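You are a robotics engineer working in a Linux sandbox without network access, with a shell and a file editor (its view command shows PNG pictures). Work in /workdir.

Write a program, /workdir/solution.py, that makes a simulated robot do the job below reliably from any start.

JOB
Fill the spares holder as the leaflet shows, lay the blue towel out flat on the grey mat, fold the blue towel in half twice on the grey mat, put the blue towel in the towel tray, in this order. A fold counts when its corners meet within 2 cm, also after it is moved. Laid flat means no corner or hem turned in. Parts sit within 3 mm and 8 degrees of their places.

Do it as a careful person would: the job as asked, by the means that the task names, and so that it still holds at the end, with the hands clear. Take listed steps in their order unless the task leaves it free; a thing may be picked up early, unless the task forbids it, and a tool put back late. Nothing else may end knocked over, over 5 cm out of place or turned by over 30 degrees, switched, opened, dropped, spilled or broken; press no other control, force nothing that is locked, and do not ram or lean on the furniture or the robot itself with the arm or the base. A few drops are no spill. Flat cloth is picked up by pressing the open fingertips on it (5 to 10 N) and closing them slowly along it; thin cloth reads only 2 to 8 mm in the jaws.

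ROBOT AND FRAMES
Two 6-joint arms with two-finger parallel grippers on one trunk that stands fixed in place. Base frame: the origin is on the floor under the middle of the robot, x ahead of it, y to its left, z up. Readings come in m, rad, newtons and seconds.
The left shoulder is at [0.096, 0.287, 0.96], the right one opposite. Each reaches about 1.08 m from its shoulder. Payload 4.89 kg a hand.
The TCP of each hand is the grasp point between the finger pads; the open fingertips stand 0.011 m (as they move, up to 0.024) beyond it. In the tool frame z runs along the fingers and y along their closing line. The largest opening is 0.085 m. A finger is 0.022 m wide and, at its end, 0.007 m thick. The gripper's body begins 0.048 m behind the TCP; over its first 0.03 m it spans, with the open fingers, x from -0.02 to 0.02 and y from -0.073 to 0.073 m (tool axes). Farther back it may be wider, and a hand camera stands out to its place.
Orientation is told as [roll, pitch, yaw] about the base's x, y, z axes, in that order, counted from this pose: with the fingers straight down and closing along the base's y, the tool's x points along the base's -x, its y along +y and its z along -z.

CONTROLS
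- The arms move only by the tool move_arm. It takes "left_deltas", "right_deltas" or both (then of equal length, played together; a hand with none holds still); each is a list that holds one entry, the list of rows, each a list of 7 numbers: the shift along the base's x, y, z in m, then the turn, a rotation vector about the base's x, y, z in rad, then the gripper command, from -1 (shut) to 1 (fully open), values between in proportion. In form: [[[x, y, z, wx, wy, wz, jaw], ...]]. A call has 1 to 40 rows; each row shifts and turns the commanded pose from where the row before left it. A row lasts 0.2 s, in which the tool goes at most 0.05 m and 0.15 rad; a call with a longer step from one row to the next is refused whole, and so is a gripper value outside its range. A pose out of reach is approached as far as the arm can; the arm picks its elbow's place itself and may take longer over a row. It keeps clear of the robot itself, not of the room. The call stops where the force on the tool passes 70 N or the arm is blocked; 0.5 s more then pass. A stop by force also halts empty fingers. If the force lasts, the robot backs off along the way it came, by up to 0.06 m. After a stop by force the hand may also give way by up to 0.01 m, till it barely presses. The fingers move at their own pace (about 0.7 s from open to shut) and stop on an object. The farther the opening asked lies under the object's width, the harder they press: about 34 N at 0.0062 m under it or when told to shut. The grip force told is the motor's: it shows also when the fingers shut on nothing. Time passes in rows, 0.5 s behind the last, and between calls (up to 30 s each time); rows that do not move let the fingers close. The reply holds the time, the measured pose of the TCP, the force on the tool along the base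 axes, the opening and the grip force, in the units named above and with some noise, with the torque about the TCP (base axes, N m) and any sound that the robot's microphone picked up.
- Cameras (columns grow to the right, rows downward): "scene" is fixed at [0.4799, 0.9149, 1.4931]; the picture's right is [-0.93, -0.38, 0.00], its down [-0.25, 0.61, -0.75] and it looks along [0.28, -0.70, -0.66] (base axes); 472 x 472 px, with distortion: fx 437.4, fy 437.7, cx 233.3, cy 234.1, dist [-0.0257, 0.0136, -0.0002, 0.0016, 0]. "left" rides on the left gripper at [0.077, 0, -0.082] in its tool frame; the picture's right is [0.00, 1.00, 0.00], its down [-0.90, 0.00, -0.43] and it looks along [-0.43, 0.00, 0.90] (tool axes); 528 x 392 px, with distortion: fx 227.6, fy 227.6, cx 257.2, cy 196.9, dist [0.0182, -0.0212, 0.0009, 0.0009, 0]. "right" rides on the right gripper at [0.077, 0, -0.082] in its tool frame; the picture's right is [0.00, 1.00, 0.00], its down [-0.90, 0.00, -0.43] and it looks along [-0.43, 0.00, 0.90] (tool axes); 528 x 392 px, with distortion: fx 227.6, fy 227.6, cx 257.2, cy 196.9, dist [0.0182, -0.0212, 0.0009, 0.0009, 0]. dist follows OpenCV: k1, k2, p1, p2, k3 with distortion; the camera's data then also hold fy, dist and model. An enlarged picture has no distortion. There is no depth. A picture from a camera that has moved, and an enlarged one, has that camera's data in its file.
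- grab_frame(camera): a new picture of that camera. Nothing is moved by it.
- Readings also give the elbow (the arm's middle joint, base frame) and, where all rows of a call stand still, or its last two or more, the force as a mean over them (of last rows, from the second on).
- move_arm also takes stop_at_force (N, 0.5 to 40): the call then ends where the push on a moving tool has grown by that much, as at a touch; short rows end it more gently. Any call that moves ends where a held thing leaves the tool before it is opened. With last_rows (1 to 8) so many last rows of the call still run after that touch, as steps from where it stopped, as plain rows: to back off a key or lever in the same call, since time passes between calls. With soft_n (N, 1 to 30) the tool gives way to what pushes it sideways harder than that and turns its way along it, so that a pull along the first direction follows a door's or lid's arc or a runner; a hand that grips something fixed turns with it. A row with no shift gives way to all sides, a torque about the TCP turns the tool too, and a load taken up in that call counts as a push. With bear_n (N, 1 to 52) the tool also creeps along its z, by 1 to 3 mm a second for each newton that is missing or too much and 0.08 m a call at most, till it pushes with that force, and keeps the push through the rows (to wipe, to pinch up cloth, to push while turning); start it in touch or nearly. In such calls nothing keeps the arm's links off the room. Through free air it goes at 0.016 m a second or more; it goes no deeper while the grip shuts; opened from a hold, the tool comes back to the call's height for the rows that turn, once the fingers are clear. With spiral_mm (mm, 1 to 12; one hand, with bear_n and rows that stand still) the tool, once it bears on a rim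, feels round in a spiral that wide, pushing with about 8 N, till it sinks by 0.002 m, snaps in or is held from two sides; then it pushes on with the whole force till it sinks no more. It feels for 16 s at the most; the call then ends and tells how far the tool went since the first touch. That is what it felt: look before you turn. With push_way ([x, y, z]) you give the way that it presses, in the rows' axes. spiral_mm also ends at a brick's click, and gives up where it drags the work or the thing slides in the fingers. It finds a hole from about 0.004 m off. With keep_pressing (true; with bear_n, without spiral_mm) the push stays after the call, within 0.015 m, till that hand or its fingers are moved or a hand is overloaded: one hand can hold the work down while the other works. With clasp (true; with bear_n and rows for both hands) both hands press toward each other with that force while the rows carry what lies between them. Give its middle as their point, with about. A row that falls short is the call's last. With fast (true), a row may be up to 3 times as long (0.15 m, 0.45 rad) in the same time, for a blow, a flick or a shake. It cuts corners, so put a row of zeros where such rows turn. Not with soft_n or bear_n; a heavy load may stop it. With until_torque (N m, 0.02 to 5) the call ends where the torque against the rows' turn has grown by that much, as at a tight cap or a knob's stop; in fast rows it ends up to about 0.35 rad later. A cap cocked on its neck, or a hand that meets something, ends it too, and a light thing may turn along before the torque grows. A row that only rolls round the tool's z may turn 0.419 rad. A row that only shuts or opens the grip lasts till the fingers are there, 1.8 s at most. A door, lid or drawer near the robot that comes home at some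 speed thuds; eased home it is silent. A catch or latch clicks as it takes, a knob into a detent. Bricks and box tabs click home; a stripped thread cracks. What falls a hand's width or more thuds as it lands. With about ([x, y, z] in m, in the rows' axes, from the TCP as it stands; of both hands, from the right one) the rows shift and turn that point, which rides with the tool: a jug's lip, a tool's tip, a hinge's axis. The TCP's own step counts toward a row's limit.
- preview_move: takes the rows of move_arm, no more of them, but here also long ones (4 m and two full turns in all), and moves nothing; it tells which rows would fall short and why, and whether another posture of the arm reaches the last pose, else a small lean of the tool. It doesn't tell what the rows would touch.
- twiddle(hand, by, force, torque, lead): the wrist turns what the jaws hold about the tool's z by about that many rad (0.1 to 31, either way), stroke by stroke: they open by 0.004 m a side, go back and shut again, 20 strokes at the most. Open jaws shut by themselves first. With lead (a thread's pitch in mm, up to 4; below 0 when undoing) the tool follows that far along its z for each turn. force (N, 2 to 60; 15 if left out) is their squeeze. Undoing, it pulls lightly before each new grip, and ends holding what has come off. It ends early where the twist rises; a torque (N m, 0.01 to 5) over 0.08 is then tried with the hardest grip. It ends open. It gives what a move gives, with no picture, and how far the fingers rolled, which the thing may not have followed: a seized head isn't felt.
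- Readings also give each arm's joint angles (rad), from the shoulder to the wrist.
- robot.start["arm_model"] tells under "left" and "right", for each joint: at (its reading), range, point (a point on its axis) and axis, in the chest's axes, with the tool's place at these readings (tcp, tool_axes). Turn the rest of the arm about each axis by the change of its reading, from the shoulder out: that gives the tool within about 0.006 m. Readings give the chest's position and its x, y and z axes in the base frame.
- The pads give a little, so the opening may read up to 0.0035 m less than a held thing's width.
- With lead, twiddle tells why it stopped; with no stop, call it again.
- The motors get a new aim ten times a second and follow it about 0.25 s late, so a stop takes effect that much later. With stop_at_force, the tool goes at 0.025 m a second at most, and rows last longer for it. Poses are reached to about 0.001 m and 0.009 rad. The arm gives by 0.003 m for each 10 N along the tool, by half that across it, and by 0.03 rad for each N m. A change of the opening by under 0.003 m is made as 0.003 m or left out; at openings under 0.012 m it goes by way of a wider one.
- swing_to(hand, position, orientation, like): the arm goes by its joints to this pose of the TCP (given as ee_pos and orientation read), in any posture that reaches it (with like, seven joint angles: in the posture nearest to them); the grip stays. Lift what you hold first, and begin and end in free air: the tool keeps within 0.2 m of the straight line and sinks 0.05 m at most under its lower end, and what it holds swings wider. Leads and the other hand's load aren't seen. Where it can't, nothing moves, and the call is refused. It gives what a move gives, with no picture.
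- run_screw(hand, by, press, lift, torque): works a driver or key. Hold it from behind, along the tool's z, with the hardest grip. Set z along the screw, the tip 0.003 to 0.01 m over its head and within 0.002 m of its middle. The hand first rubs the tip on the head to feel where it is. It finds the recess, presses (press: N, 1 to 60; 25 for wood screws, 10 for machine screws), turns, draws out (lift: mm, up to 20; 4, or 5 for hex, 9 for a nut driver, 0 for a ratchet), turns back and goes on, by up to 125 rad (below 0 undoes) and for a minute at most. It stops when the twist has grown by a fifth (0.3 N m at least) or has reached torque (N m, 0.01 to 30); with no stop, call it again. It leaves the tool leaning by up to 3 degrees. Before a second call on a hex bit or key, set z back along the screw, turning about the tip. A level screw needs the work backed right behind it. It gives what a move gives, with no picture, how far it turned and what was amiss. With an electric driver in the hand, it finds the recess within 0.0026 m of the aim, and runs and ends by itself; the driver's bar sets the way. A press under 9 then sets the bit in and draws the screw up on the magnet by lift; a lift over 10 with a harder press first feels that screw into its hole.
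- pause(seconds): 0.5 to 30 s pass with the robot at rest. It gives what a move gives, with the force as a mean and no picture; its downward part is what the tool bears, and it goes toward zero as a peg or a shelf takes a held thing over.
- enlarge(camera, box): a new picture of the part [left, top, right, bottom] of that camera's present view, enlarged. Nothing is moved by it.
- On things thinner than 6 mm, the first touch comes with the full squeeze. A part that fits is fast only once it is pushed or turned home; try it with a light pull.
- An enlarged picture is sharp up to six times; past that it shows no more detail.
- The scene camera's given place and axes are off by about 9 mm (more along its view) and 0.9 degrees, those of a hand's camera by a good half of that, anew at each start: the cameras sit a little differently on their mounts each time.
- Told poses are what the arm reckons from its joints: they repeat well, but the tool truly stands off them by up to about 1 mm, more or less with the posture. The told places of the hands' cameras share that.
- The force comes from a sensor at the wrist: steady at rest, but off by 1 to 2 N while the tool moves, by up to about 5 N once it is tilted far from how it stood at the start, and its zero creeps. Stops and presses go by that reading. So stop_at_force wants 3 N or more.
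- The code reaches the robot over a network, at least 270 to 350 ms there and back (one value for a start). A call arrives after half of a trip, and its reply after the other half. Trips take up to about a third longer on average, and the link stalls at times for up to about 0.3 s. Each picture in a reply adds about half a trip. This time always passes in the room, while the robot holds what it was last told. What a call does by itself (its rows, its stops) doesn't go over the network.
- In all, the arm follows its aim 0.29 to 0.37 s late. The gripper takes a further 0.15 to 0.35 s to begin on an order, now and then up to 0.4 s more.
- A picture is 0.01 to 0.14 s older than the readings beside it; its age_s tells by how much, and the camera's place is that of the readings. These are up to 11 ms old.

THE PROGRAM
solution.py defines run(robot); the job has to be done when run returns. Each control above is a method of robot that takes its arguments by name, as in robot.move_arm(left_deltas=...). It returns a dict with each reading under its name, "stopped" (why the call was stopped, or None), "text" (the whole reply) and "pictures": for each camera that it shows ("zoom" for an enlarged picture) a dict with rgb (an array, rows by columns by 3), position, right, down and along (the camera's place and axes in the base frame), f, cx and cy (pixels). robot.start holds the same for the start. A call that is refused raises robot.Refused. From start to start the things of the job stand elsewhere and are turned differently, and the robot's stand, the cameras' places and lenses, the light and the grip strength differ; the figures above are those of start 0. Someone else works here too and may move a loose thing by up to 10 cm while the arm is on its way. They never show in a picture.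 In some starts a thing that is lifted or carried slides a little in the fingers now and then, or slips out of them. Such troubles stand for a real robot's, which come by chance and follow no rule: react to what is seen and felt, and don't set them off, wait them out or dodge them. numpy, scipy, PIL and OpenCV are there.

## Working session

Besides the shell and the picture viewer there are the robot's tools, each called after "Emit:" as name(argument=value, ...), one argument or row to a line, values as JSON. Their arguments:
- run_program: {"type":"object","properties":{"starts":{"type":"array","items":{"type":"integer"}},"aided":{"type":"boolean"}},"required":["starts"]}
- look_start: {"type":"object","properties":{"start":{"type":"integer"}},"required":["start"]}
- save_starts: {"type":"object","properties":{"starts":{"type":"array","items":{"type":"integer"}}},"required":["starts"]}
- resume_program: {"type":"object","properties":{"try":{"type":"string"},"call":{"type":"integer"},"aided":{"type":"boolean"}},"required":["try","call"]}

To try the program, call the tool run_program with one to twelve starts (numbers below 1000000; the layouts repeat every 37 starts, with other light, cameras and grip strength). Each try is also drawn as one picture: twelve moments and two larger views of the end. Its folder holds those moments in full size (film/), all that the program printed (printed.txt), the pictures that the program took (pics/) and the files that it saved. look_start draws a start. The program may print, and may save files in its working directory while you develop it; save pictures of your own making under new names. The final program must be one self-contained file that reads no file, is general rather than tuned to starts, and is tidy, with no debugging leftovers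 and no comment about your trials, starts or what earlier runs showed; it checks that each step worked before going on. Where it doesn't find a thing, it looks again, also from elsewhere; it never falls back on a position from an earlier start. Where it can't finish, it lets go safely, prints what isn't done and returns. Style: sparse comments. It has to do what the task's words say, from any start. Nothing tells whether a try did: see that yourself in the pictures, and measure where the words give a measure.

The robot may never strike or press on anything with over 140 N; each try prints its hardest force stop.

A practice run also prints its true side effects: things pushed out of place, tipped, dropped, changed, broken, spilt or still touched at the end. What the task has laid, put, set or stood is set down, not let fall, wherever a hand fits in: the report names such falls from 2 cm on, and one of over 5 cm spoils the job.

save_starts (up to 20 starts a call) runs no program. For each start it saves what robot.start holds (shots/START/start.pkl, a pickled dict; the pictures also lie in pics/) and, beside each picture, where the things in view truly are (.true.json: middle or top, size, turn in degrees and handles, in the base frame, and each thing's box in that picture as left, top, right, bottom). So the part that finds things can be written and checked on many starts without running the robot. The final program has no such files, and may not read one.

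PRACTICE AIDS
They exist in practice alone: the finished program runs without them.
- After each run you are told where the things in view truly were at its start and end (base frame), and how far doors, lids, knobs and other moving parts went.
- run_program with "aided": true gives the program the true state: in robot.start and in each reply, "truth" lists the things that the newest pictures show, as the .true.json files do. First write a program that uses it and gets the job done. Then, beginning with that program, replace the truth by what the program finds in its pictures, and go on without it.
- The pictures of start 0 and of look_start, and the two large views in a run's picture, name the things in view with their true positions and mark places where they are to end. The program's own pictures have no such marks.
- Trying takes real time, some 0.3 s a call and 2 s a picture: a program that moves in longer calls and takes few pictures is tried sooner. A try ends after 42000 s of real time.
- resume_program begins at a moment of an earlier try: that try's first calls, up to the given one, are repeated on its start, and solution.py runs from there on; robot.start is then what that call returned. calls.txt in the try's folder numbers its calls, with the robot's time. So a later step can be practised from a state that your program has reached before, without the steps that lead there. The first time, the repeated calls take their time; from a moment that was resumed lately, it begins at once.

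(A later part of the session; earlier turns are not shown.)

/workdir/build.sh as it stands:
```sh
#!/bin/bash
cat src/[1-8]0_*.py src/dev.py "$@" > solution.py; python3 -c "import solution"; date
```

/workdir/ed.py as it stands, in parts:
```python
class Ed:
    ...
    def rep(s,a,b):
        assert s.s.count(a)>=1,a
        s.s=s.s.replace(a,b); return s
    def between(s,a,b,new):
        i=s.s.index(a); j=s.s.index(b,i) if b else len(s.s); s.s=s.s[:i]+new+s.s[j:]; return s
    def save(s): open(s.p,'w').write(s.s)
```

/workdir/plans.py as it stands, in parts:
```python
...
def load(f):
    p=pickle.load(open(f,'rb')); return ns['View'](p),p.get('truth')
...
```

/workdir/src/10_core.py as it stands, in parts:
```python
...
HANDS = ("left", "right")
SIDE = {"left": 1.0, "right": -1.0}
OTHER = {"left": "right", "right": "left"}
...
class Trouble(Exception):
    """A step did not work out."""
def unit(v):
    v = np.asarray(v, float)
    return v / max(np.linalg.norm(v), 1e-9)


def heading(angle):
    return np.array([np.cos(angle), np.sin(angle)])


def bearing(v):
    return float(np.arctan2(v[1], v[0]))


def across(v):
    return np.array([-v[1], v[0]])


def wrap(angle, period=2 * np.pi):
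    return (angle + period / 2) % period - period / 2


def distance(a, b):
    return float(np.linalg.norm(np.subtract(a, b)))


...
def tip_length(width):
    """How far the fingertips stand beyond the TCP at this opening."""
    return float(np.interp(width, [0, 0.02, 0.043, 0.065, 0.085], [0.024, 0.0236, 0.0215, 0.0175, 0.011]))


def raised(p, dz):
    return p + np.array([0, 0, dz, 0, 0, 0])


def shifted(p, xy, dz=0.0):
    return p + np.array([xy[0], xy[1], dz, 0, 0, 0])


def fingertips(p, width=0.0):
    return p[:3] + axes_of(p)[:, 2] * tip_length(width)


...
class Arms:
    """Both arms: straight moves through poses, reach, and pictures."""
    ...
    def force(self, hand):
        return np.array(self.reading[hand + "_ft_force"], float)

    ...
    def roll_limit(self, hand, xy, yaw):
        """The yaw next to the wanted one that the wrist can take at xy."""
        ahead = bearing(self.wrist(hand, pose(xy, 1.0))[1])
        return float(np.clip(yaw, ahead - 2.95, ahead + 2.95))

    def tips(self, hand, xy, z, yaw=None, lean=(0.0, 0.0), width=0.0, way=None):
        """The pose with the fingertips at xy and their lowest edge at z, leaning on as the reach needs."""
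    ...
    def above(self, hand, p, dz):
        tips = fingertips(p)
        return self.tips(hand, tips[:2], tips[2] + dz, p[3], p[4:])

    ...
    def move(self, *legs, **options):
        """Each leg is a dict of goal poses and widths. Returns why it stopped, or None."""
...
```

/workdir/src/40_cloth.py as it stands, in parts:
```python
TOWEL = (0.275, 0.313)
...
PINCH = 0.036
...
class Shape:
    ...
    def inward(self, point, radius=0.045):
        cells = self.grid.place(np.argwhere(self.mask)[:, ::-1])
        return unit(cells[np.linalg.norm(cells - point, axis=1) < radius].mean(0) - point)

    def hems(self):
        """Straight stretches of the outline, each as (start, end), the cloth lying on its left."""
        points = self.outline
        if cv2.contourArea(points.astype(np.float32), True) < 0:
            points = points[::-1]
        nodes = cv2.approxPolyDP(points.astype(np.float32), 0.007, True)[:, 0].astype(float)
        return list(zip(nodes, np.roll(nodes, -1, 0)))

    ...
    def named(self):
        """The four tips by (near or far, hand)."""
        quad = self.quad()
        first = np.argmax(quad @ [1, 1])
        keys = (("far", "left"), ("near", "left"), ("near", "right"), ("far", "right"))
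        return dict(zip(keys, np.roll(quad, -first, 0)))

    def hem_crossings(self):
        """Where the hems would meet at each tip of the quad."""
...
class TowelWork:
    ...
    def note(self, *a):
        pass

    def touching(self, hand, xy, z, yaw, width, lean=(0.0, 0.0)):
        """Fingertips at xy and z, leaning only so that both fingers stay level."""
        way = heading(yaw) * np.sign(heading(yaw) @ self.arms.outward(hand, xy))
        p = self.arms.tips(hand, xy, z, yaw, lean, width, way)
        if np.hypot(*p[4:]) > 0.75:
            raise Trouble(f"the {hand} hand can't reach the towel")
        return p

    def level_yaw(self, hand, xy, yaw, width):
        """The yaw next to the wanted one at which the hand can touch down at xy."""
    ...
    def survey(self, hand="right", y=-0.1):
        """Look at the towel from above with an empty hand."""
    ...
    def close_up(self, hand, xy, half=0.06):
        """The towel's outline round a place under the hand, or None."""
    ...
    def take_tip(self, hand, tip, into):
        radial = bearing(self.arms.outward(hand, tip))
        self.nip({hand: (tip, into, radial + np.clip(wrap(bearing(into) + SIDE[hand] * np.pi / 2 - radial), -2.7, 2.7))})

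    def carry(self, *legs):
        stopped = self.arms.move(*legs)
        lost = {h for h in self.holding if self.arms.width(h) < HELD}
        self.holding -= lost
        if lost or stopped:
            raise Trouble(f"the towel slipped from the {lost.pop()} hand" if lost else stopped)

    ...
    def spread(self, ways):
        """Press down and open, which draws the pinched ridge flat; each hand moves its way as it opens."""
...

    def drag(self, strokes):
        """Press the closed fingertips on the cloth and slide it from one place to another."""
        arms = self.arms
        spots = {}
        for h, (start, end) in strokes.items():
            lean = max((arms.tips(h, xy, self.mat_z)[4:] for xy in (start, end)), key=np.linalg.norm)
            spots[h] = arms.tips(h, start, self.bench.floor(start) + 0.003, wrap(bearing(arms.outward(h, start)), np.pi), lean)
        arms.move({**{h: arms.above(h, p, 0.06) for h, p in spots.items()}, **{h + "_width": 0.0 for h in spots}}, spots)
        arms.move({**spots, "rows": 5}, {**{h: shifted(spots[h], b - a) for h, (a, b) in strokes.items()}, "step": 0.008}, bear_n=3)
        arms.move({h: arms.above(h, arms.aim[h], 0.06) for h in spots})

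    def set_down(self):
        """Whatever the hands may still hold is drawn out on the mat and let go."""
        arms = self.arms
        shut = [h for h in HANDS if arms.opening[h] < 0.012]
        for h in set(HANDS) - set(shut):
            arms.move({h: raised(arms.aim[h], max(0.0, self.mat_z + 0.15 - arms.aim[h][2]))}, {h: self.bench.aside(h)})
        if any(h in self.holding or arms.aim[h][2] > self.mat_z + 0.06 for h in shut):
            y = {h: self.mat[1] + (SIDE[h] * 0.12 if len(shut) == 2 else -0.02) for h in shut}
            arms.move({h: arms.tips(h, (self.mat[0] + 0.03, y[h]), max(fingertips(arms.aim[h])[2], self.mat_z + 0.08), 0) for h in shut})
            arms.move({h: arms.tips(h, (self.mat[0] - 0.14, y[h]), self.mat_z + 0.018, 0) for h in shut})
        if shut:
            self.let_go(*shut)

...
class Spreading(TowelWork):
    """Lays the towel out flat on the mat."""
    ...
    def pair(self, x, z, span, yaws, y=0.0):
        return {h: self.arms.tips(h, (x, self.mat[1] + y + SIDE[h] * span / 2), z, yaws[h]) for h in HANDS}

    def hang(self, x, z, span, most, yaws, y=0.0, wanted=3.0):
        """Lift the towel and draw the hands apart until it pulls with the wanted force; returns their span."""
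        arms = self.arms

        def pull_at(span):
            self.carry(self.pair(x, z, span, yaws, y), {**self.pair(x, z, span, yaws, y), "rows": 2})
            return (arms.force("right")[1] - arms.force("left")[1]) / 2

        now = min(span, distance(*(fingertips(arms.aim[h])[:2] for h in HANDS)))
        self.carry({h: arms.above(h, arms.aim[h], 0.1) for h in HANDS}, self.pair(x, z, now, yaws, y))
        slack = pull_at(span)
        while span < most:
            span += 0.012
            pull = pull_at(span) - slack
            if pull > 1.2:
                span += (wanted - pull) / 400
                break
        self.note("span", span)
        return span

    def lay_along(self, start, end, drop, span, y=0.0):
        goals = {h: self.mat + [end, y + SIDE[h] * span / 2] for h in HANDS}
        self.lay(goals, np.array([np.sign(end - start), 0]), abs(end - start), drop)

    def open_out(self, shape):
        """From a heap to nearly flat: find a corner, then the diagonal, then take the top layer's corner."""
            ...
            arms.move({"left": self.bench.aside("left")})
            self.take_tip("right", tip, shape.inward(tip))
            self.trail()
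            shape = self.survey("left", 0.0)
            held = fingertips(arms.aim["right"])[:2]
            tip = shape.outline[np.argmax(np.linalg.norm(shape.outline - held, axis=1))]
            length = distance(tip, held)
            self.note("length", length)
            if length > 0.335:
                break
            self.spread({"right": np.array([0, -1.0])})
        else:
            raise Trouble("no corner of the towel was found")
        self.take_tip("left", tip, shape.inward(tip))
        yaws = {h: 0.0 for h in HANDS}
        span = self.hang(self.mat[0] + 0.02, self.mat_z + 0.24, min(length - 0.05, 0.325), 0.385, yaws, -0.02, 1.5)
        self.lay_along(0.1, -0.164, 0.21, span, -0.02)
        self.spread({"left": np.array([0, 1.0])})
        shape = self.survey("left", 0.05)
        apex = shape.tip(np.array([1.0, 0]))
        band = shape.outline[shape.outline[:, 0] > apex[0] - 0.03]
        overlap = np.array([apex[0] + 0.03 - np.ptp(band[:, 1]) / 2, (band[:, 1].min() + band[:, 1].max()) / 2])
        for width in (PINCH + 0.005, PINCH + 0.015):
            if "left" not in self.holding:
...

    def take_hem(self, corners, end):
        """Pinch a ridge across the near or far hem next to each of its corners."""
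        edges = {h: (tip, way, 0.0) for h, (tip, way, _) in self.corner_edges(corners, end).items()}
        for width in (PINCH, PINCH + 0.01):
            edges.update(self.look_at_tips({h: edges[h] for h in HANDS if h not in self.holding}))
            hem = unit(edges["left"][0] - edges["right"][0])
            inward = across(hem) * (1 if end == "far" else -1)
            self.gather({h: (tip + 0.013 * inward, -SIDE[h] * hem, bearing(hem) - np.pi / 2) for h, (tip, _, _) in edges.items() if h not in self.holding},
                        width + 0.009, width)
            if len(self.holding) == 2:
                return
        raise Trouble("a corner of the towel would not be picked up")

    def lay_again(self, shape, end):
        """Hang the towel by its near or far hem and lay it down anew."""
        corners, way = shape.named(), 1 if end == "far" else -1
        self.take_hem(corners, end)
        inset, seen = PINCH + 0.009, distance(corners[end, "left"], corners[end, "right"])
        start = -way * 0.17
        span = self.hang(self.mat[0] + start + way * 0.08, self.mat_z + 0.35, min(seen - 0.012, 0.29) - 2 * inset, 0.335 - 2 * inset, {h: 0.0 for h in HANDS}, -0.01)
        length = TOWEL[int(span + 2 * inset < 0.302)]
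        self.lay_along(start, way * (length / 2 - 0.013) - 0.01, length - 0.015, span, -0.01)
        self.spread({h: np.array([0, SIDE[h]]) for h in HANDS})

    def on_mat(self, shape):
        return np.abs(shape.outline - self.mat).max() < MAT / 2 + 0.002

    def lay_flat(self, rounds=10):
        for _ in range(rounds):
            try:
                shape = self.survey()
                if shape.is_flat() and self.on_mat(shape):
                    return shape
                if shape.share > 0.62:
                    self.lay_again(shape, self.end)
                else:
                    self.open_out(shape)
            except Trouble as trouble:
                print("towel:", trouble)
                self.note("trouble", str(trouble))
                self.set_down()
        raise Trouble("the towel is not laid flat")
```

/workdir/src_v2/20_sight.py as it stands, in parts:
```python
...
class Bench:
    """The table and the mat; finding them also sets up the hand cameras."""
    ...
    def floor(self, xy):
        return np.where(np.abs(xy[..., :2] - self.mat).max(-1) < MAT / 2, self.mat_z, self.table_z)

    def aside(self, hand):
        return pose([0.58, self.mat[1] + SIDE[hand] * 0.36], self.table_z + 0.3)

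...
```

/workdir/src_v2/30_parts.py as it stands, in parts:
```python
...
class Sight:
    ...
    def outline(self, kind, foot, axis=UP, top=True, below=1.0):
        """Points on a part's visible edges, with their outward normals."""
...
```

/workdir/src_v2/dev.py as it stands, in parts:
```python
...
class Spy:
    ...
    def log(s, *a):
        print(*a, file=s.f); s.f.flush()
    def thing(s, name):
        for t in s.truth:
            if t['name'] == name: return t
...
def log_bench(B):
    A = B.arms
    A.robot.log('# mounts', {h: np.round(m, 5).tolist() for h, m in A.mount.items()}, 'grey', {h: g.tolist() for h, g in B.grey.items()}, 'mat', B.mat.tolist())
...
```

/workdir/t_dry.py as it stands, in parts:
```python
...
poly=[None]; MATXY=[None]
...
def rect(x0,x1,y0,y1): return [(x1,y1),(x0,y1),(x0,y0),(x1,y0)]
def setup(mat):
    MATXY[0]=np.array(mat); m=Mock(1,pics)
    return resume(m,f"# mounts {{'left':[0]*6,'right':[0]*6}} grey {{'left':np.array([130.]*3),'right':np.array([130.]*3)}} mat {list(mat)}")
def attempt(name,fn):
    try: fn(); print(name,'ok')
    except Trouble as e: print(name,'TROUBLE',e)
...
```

View /workdir/view/a.png

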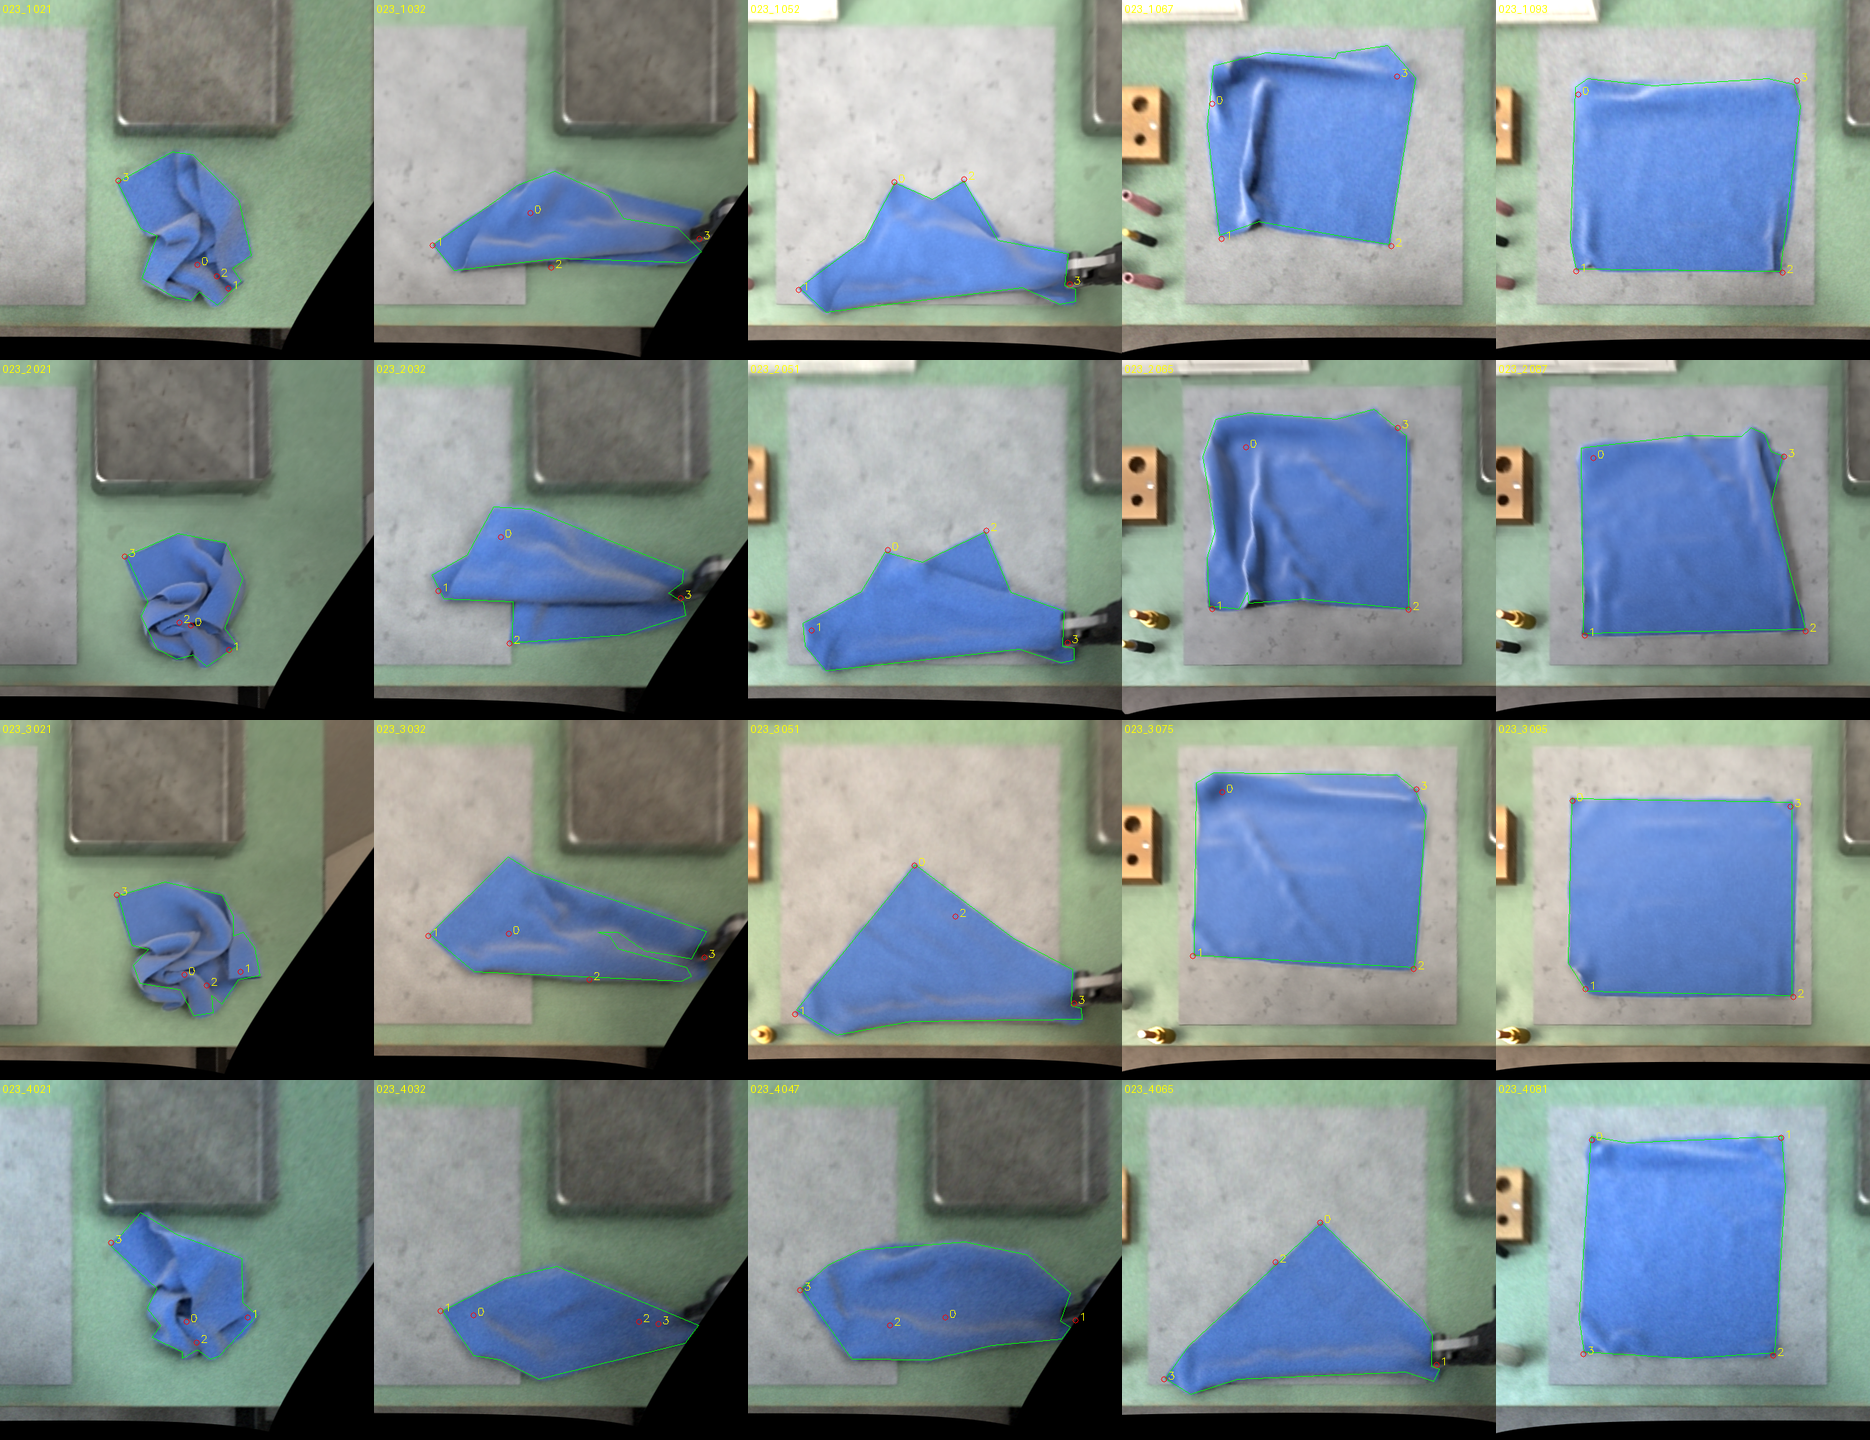

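```bash
cd /workdir && cat ed.py t_dry.py && cat mock.py | head -70 && python3 - <<'EOF'
import json,glob
t=json.load(open(glob.glob('shots/3/**/*right*.true.json',recursive=True)[0]))
t=t if isinstance(t,list) else t.get('things',t)
for x in t:
    if 'towel' in x['name'] or 'mat' in x['name'] or 'table' in x['name']: print(x)
EOF
```

```text
class Ed:
    def __init__(s,p): s.p='/workdir/'+p; s.s=open(s.p).read()
    def rep(s,a,b):
        assert s.s.count(a)>=1,a
        s.s=s.s.replace(a,b); return s
    def between(s,a,b,new):
        i=s.s.index(a); j=s.s.index(b,i) if b else len(s.s); s.s=s.s[:i]+new+s.s[j:]; return s
    def save(s): open(s.p,'w').write(s.s)
"""Dry run of the towel code on drawn pictures: catches coding errors and unreachable poses."""
import sys, os; sys.path.insert(0,'/workdir'); os.chdir('/tmp/m')
from solution import *
import solution
from mock import Mock
poly=[None]; MATXY=[None]
def pics(s,cam,box):
    R=Rotation.from_euler('xyz',s.r[cam+'_orientation']).as_matrix()@TOOL_DOWN
    ax=CAMERA_AXES@R.T
    f,cx,cy,w,h=228.,262.,196.,528,392
    if box is not None:
        k=528/(box[2]-box[0]); f*=k; cx=(cx-box[0])*k; cy=(cy-box[1])*k; h=int((box[3]-box[1])*k)
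    p=dict(position=np.array(s.r[cam+'_ee_pos'])+R@CAMERA_PLACE,right=ax[0],down=ax[1],along=ax[2],f=f,cx=cx,cy=cy,rgb=np.zeros((h,w,3),np.uint8))
    v=View(p); xy=v.on_level(np.dstack(np.meshgrid(np.arange(w),np.arange(h))).astype(float),0.746)
    img=np.zeros((h,w,3),np.uint8); img[:]=(90,125,95)
    img[np.abs(xy-MATXY[0]).max(-1)<0.195]=(130,130,130)
    img[np.all(np.abs(xy-MATXY[0]-[0.15,-0.345])<TRAY/2,-1)]=(60,60,62)
    P=np.array(poly[0])+MATXY[0]; ins=np.ones((h,w),bool)
    for a,b in zip(P,np.roll(P,-1,0)): ins&=((xy-a)@across(b-a))>0
    img[ins]=(60,100,190); p['rgb']=img; p['truth']=[]; return p
def rect(x0,x1,y0,y1): return [(x1,y1),(x0,y1),(x0,y0),(x1,y0)]
def setup(mat):
    MATXY[0]=np.array(mat); m=Mock(1,pics)
    return resume(m,f"# mounts {{'left':[0]*6,'right':[0]*6}} grey {{'left':np.array([130.]*3),'right':np.array([130.]*3)}} mat {list(mat)}")
def attempt(name,fn):
    try: fn(); print(name,'ok')
    except Trouble as e: print(name,'TROUBLE',e)
if __name__=='__main__':
  for mat in ((0.871,-0.1),(0.871,0.1),(0.821,0.0)):
    A,B=setup(mat); S=Spreading(A,B); F=Folding(A,B); print(mat)
    poly[0]=rect(-0.2,-0.04,-0.45,-0.28); attempt('open_out',lambda:S.open_out(S.survey())); S.set_down()
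    poly[0]=[(0.0,0.0),(-0.15,-0.1),(-0.1,-0.42),(-0.02,-0.2)]; attempt('open_out',lambda:S.open_out(S.survey())); S.set_down()
    for L,W in (TOWEL,TOWEL[::-1]):
        poly[0]=rect(-L/2,L/2,-W/2-.01,W/2-.01); [(attempt('lay_again',lambda:S.lay_again(S.survey(),e)),S.set_down()) for e in ('near','far')]
        attempt('flat',lambda:print(S.lay_flat(1).share))
        attempt('fold1',lambda:F.first_fold(F.survey()))
        poly[0]=rect(-L/2,0,-W/2,W/2); attempt('fold2',lambda:F.second_fold(F.survey()))
        poly[0]=rect(-L/2,0,-.1,W/2-.1); attempt('tray',lambda:F.to_tray(F.survey(),F.find_tray()[0]))
"""Kinematic stand-in for the robot with replayed pictures: catches coding errors only."""
import pickle,glob,numpy as np,sys,os
from scipy.spatial.transform import Rotation
class Mock:
    class Refused(Exception): pass
    def __init__(s,start,pics):
        s.start=pickle.load(open(f'/workdir/shots/{start}/start.pkl','rb')); s.r={k:v for k,v in s.start.items() if k!='pictures'}; s.pics=pics; s.hold=None
    def reply(s,**k): return dict(s.r,stopped=None,text='',pictures={},**k)
    def move_arm(s,**kw):
        for h in('left','right'):
            if h+'_deltas' in kw:
                rows=np.array(kw[h+'_deltas'][0]); assert 1<=len(rows)<=40 and np.linalg.norm(rows[:,:3],axis=1).max()<=0.05 and np.linalg.norm(rows[:,3:6],axis=1).max()<=0.15,rows
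                R=Rotation.from_euler('xyz',s.r[h+'_orientation'])
                for r in rows: R=Rotation.from_rotvec(r[3:6])*R
                s.r[h+'_orientation']=R.as_euler('xyz').tolist(); s.r[h+'_ee_pos']=(s.r[h+'_ee_pos']+rows[:,:3].sum(0)-[0,0,0.016*('spiral_mm' in kw)]).tolist()
                s.r[h+'_gripper_width']=max((rows[-1,6]+1)/2*0.085,s.hold() if s.hold else 0.002)
        s.r['t']+=1
        return s.reply()
    def pause(s,**k): return s.reply()
    def grab_frame(s,camera,box=None):
        r=s.reply(); p=s.pics(s,camera,box); r['pictures']={camera if box is None else 'zoom':p}; r['truth']=p.get('truth'); return r
    def enlarge(s,camera,box):
        assert 0<=box[0]<box[2]<=528 and 0<=box[1]<box[3]<=392,box
        return s.grab_frame(camera,box)
{'name': 'blue towel', 'centre': [0.718, -0.394, 0.757], 'corners': [[0.664, -0.458, 0.748], [0.808, -0.437, 0.748], [0.807, -0.306, 0.741], [0.666, -0.328, 0.773]], 'top_z': 0.792, 'own_corners': [[0.696, -0.399, 0.741], [0.7, -0.478, 0.745], [0.681, -0.431, 0.778], [0.807, -0.306, 0.741]], 'lies_open': 0.28, 'box': [96, 128, 210, 224]}
{'name': 'grey mat', 'top': [0.821, 0.0, 0.744], 'size': [0.39, 0.39], 'yaw': -90.0}
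{'name': 'towel tray', 'top': [0.971, -0.345, 0.744], 'size': [0.224, 0.214], 'yaw': -90.0}
```

```bash
cd /workdir && cp -r src src_v3 && python3 - <<'EOF'
from ed import Ed
e=Ed('src/40_cloth.py')
e.rep('''    def hems(self):''','''    def peaks(self, way, beyond):
        """The outline's summits toward this way."""
        found = []
        for p in sorted(self.outline[self.outline @ way > beyond], key=lambda p: -p @ way):
            near = self.outline[np.linalg.norm(self.outline - p, axis=1) < 0.022]
            if p @ way >= (near @ way).max() and all(distance(p, q) > 0.025 for q in found):
                found.append(p)
        return found

    def outside(self, point):
        """How far the point lies outside the outline."""
        return -cv2.pointPolygonTest(np.float32(self.outline), tuple(map(float, point)), True)

    def hems(self):''')
e.between('    def drag(self','    def set_down','''    def drag(self, strokes, force=3):
        """Press the closed fingertips on the cloth and slide it from one place to another."""
        arms = self.arms
        spots = {}
        for h, (start, end) in strokes.items():
            lean = max((arms.tips(h, xy, self.mat_z)[4:] for xy in (start, end)), key=np.linalg.norm)
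            yaw = arms.aim[h][3] + wrap(bearing(end - start) + np.pi / 2 - arms.aim[h][3], np.pi)
            spots[h] = arms.tips(h, start, self.bench.floor(start) + 0.004, arms.roll_limit(h, start, yaw), lean)
        arms.move({**{h: arms.above(h, p, 0.04) for h, p in spots.items()}, **{h + "_width": 0.0 for h in spots}, "rows": 4}, spots)
        arms.move({**spots, "rows": 6}, {**{h: shifted(spots[h], b - a) for h, (a, b) in strokes.items()}, "step": 0.007}, bear_n=force)
        arms.move({h: arms.above(h, arms.aim[h], 0.06) for h in spots})

    def iron(self, hand, start, way, length):
        """One finger holds the cloth down at the start while the other strokes it this way."""
        arms = self.arms
        yaw = self.level_yaw(hand, start + way * length / 2, arms.aim[hand][3] + wrap(bearing(way) + np.pi / 2 - arms.aim[hand][3], np.pi), length)
        end, way = start + way * length, across(heading(yaw)) * np.sign(across(heading(yaw)) @ way)
        lean = self.touching(hand, end, self.mat_z, yaw, 0.0)[4:]
        spot = self.touching(hand, end - way * length, self.mat_z + 0.004, yaw, 0.013, lean)
        arms.move({hand: arms.above(hand, spot, 0.04), hand + "_width": 0.013, "rows": 3}, {hand: spot})
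        arms.move({hand: spot, "rows": 5}, bear_n=5)
        goal = shifted(arms.aim[hand], way * (length - 0.006) / 2, tip_length(length + 0.007) - tip_length(0.013))
        arms.move({hand: goal, hand + "_width": length + 0.007, "gently": True, "rows": 9}, bear_n=5)
        arms.move({hand: raised(arms.aim[hand], 0.015), "step": 0.008}, {hand: arms.above(hand, arms.aim[hand], 0.07)})

''')
e.between('    def hang(self','    def lay_along','''    def hang(self, x, z, span, most, yaws, y=0.0, wanted=1.2):
        """Lift the towel and draw the hands apart until it pulls with the wanted force; returns their span."""
        arms = self.arms

        def pull_at(span):
            self.carry(self.pair(x, z, span, yaws, y), {**self.pair(x, z, span, yaws, y), "rows": 2})
            return (arms.force("right")[1] - arms.force("left")[1]) / 2

        now = min(span, distance(*(fingertips(arms.aim[h])[:2] for h in HANDS)))
        self.carry({h: arms.above(h, arms.aim[h], 0.1) for h in HANDS}, self.pair(x, z, now, yaws, y))
        slack = pull_at(span)
        while span < most:
            span += 0.008
            pull = pull_at(span) - slack
            if pull > 0.8:
                span += (wanted - pull) / 400
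                break
        self.note("span", span)
        return span

''')
e.rep('if length > 0.335:','if length > 0.348:')
e.between('        span = self.hang(self.mat[0] + 0.02, self.mat_z + 0.24','    def take_hem','''        span = self.hang(self.mat[0] - 0.1, self.mat_z + 0.24, min(length - 0.06, 0.315), 0.385, yaws, -0.02, 0.6)
        self.lay_along(-0.17, 0.06, 0.21, span, -0.02)
        self.spread({"left": np.array([0, 1.0])})
        self.take_tip("left", *self.top_peak())
        yaws = {h: SIDE[h] * np.pi / 4 for h in HANDS}
        span = self.hang(self.mat[0] + 0.06, self.mat_z + 0.34, 0.2, 0.3, yaws)
        self.lay_along(0.17, -0.119, 0.28, span)
        self.spread({h: unit([-1, SIDE[h]]) for h in HANDS})

    def top_peak(self):
        """The corner of the upper layer when the towel lies doubled along its diagonal: the one that follows a drag."""
        way = np.array([-1.0, 0])
        beyond = fingertips(self.arms.aim["right"])[:2] @ way + 0.08
        shape = first = self.survey("left", 0.05)
        peaks = first.peaks(way, beyond)[:2]
        if not peaks:
            raise Trouble("the doubled towel has no free corner")
        middle = np.mean(peaks, 0)
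        start = middle - way * (0.03 + max(distance(peaks[0], peaks[-1]) / 2, 0.055 * (len(peaks) == 1)))
        for _ in range(2):
            self.drag({"left": (start, start + 0.028 * way)})
            shape = self.survey("left", 0.05)
            peak = max(shape.peaks(way, beyond), key=first.outside, default=peaks[0])
            self.note("peaks", len(peaks), peak, first.outside(peak))
            if first.outside(peak) > 0.007:
                break
        return peak, shape.inward(peak, 0.03)

''')
e.between('    def lay_again','    def on_mat','''    def lay_again(self, shape):
        """Hang the towel by its far hem and draw it over the table's edge, which combs the other hem out."""
        corners = shape.named()
        self.take_hem(corners, "far")
        inset, seen, yaws = PINCH + 0.009, distance(corners["far", "left"], corners["far", "right"]), {h: 0.0 for h in HANDS}
        span = self.hang(self.mat[0] - 0.1, self.mat_z + 0.35, min(seen - 0.012, 0.29) - 2 * inset, 0.335 - 2 * inset, yaws, -0.01, 1.5)
        end = TOWEL[int(span + 2 * inset < 0.298)] / 2 - 0.013
        path = ((-0.28, 0.35), (-0.28, 0.2), (-0.2, 0.13), (-0.05, 0.06), (end - 0.07, 0.03), (end, 0.02))
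        self.carry(*({**self.pair(self.mat[0] + x, self.mat_z + z, span, yaws, -0.01), "step": 0.04 if x < -0.2 else 0.02} for x, z in path))
        self.spread({h: np.array([0, SIDE[h]]) for h in HANDS})

''')
e.rep('self.lay_again(shape, self.end)','self.lay_again(shape)')
e.save()
EOF
cat > exp/e20.py <<'EOF'
def peek_corner(S, h, ideal, into, tag):
    A = S.arms
    yaw = wrap(bearing(into) + np.pi / 2, np.pi)
    A.move({h: A.tips(h, ideal + 0.02 * into, S.mat_z + 0.11, yaw), h + '_width': 0.07})
    shape = S.close_up(h, ideal + 0.02 * into, 0.07)
    tip = shape.tip(-into, ideal, 0.075)
    band = shape.outline[((shape.outline - tip) @ into < 0.005) & (np.linalg.norm(shape.outline - tip, axis=1) < 0.06)] @ across(into)
    tip = tip + across(into) * ((band.min() + band.max()) / 2 - tip @ across(into))
    c = min(np.array(A.robot.thing('blue towel')['own_corners']), key=lambda c: distance(c[:2], ideal))
    A.robot.log('# corner', A.robot.n, h, tag, 'short %.0f cut %.0f true in %.0f side %.0f z %.0f' % tuple(1000 * v for v in ((tip - ideal) @ into, np.ptp(band) / 2, (c[:2] - tip) @ into, (c[:2] - tip) @ across(into), c[2] - .744)))
    return tip, (tip - ideal) @ into, np.ptp(band) / 2
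def dress(S, shape):
    A = S.arms
    ideals = shape.hem_crossings()
    for k, ideal in enumerate(ideals):
        into = unit(unit(ideals[k - 1] - ideal) + unit(ideals[(k + 1) % 4] - ideal)); h = 'left' if ideal[1] > shape.middle[1] else 'right'
        A.move({OTHER[h]: S.bench.aside(OTHER[h])})
        tip, short, cut = peek_corner(S, h, ideal, into, 'first')
        if short < 0.009 and cut < 0.011: continue
        S.iron(h, ideal + into * min(2 * short + 0.02, 0.075), -into, min(2 * short + 0.02, 0.075))
        tip, short, cut = peek_corner(S, h, ideal, into, 'ironed')
        if short < 0.009 and cut < 0.011: continue
        for _ in range(4):
            if cut < 0.011: break
            S.drag({h: (tip + into * 0.005, tip + into * (cut + 0.012))})
            tip, short, cut = peek_corner(S, h, ideal, into, 'rubbed')
        S.drag({h: (tip + into * 0.006, ideal + into * 0.006)})
        peek_corner(S, h, ideal, into, 'drawn')
def run(robot):
    robot = Spy(robot); A = Arms(robot); B = Bench(A); log_bench(B)
    S = Spreading(A, B)
    lays = 0
    for _ in range(5):
        try:
            shape = S.survey()
            if lays and shape.share > 0.88:
                dress(S, shape); S.survey(); break
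            if lays >= 2: break
            if shape.share > 0.7: lays += 1; S.lay_again(shape)
            else: S.open_out(shape)
        except Trouble as e: robot.log('# trouble', e); S.set_down()
EOF
./build.sh exp/e20.py; mkdir -p /tmp/m; cat > t_dry2.py <<'EOF'
from t_dry import *
for mat in ((0.871,-0.1),(0.871,0.1),(0.821,0.0)):
    A,B=setup(mat); S=Spreading(A,B); print(mat)
    A.robot.thing=lambda n:{'own_corners':[[0,0,0]]*4,'lies_open':1}
    poly[0]=[(0.06,0.17),(-0.14,0.0),(0.06,-0.2)]
    yaws={h:0.0 for h in HANDS}
    A.move(S.pair(mat[0]-0.1,0.9,0.34,yaws,-0.02)); S.holding=set(HANDS)
    def part():
        S.lay_along(-0.17,0.06,0.21,0.34,-0.02); S.spread({"left": np.array([0, 1.0])})
        S.take_tip("left", *S.top_peak())
        yaws = {h: SIDE[h] * np.pi / 4 for h in HANDS}
        span = S.hang(S.mat[0] + 0.06, S.mat_z + 0.34, 0.2, 0.21, yaws)
        S.lay_along(0.17, -0.119, 0.28, span); S.spread({h: unit([-1, SIDE[h]]) for h in HANDS})
    attempt('tri',part); S.set_down()
    for L,W in (TOWEL,TOWEL[::-1]):
        poly[0]=rect(-L/2,L/2,-W/2-.01,W/2-.01); attempt('lay_again',lambda:S.lay_again(S.survey())); S.set_down()
        c=.03; poly[0]=[(L/2,W/2-c),(L/2-c,W/2),(-L/2+c,W/2),(-L/2,W/2-c),(-L/2,-W/2+c),(-L/2+c,-W/2),(L/2-c,-W/2),(L/2,-W/2+c)]
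        attempt('dress',lambda:dress(S,S.survey()))
EOF
python3 t_dry2.py; grep '^# corner' /tmp/m/log.txt | head -8
```

```text
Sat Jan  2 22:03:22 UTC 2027
(0.871, -0.1)Traceback (most recent call last):
  File "/workdir/t_dry2.py", line 14, in <module>
    attempt('tri',part); S.set_down()
    ~~~~~~~^^^^^^^^^^^^
  File "/workdir/t_dry.py", line 26, in attempt
    try: fn(); print(name,'ok')
         ~~^^
  File "/workdir/t_dry2.py", line 10, in part
    S.take_tip("left", *S.top_peak())
                        ~~~~~~~~~~^^
  File "/workdir/solution.py", line 1305, in top_peak
    shape = first = self.survey("left", 0.05)
                    ~~~~~~~~~~~^^^^^^^^^^^^^^
  File "/workdir/solution.py", line 1058, in survey
    shape = Shape(self.look_from(hand, offset).plan(self.grid, self.mat_z + 0.002), self.grid)
                  ~~~~~~~~~~~~~~^^^^^^^^^^^^^^
  File "/workdir/solution.py", line 1052, in look_from
    return arms.look(hand)
           ~~~~~~~~~^^^^^^
  File "/workdir/solution.py", line 229, in look
    picture = self.robot.grab_frame(camera=camera)["pictures"][camera]
              ~~~~~~~~~~~~~~~~~~~~~^^^^^^^^^^^^^^^
  File "/workdir/solution.py", line 1490, in call
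    if t and 'truth' in r and r.get('pictures'): msg += f" towel {t['own_corners']} open {t['lies_open']} top {t['top_z']}"
                                                                                                               ~^^^^^^^^^
KeyError: 'top_z'
```

```bash
cd /workdir && sed -i "s/'lies_open':1}/'lies_open':1,'top_z':0}/" t_dry2.py && python3 t_dry2.py; grep '^# corner' /tmp/m/log.txt | head -8
```

```text
(0.871, -0.1)
tri ok
lay_again ok
dress ok
lay_again ok
dress ok
(0.871, 0.1)
tri ok
lay_again ok
dress ok
lay_again ok
dress ok
(0.821, 0.0)
tri ok
lay_again ok
dress ok
lay_again ok
dress ok
# corner 64 right first short 21 cut 26 true in -394 side 594 z -744
# corner 70 right ironed short 21 cut 26 true in -394 side 594 z -744
# corner 75 right rubbed short 21 cut 26 true in -394 side 594 z -744
# corner 80 right rubbed short 21 cut 26 true in -394 side 594 z -744
# corner 85 right rubbed short 21 cut 26 true in -394 side 594 z -744
# corner 90 right rubbed short 21 cut 26 true in -394 side 594 z -744
# corner 95 right drawn short 21 cut 26 true in -394 side 594 z -744
# corner 98 right first short 21 cut 26 true in 767 side 567 z -744
```

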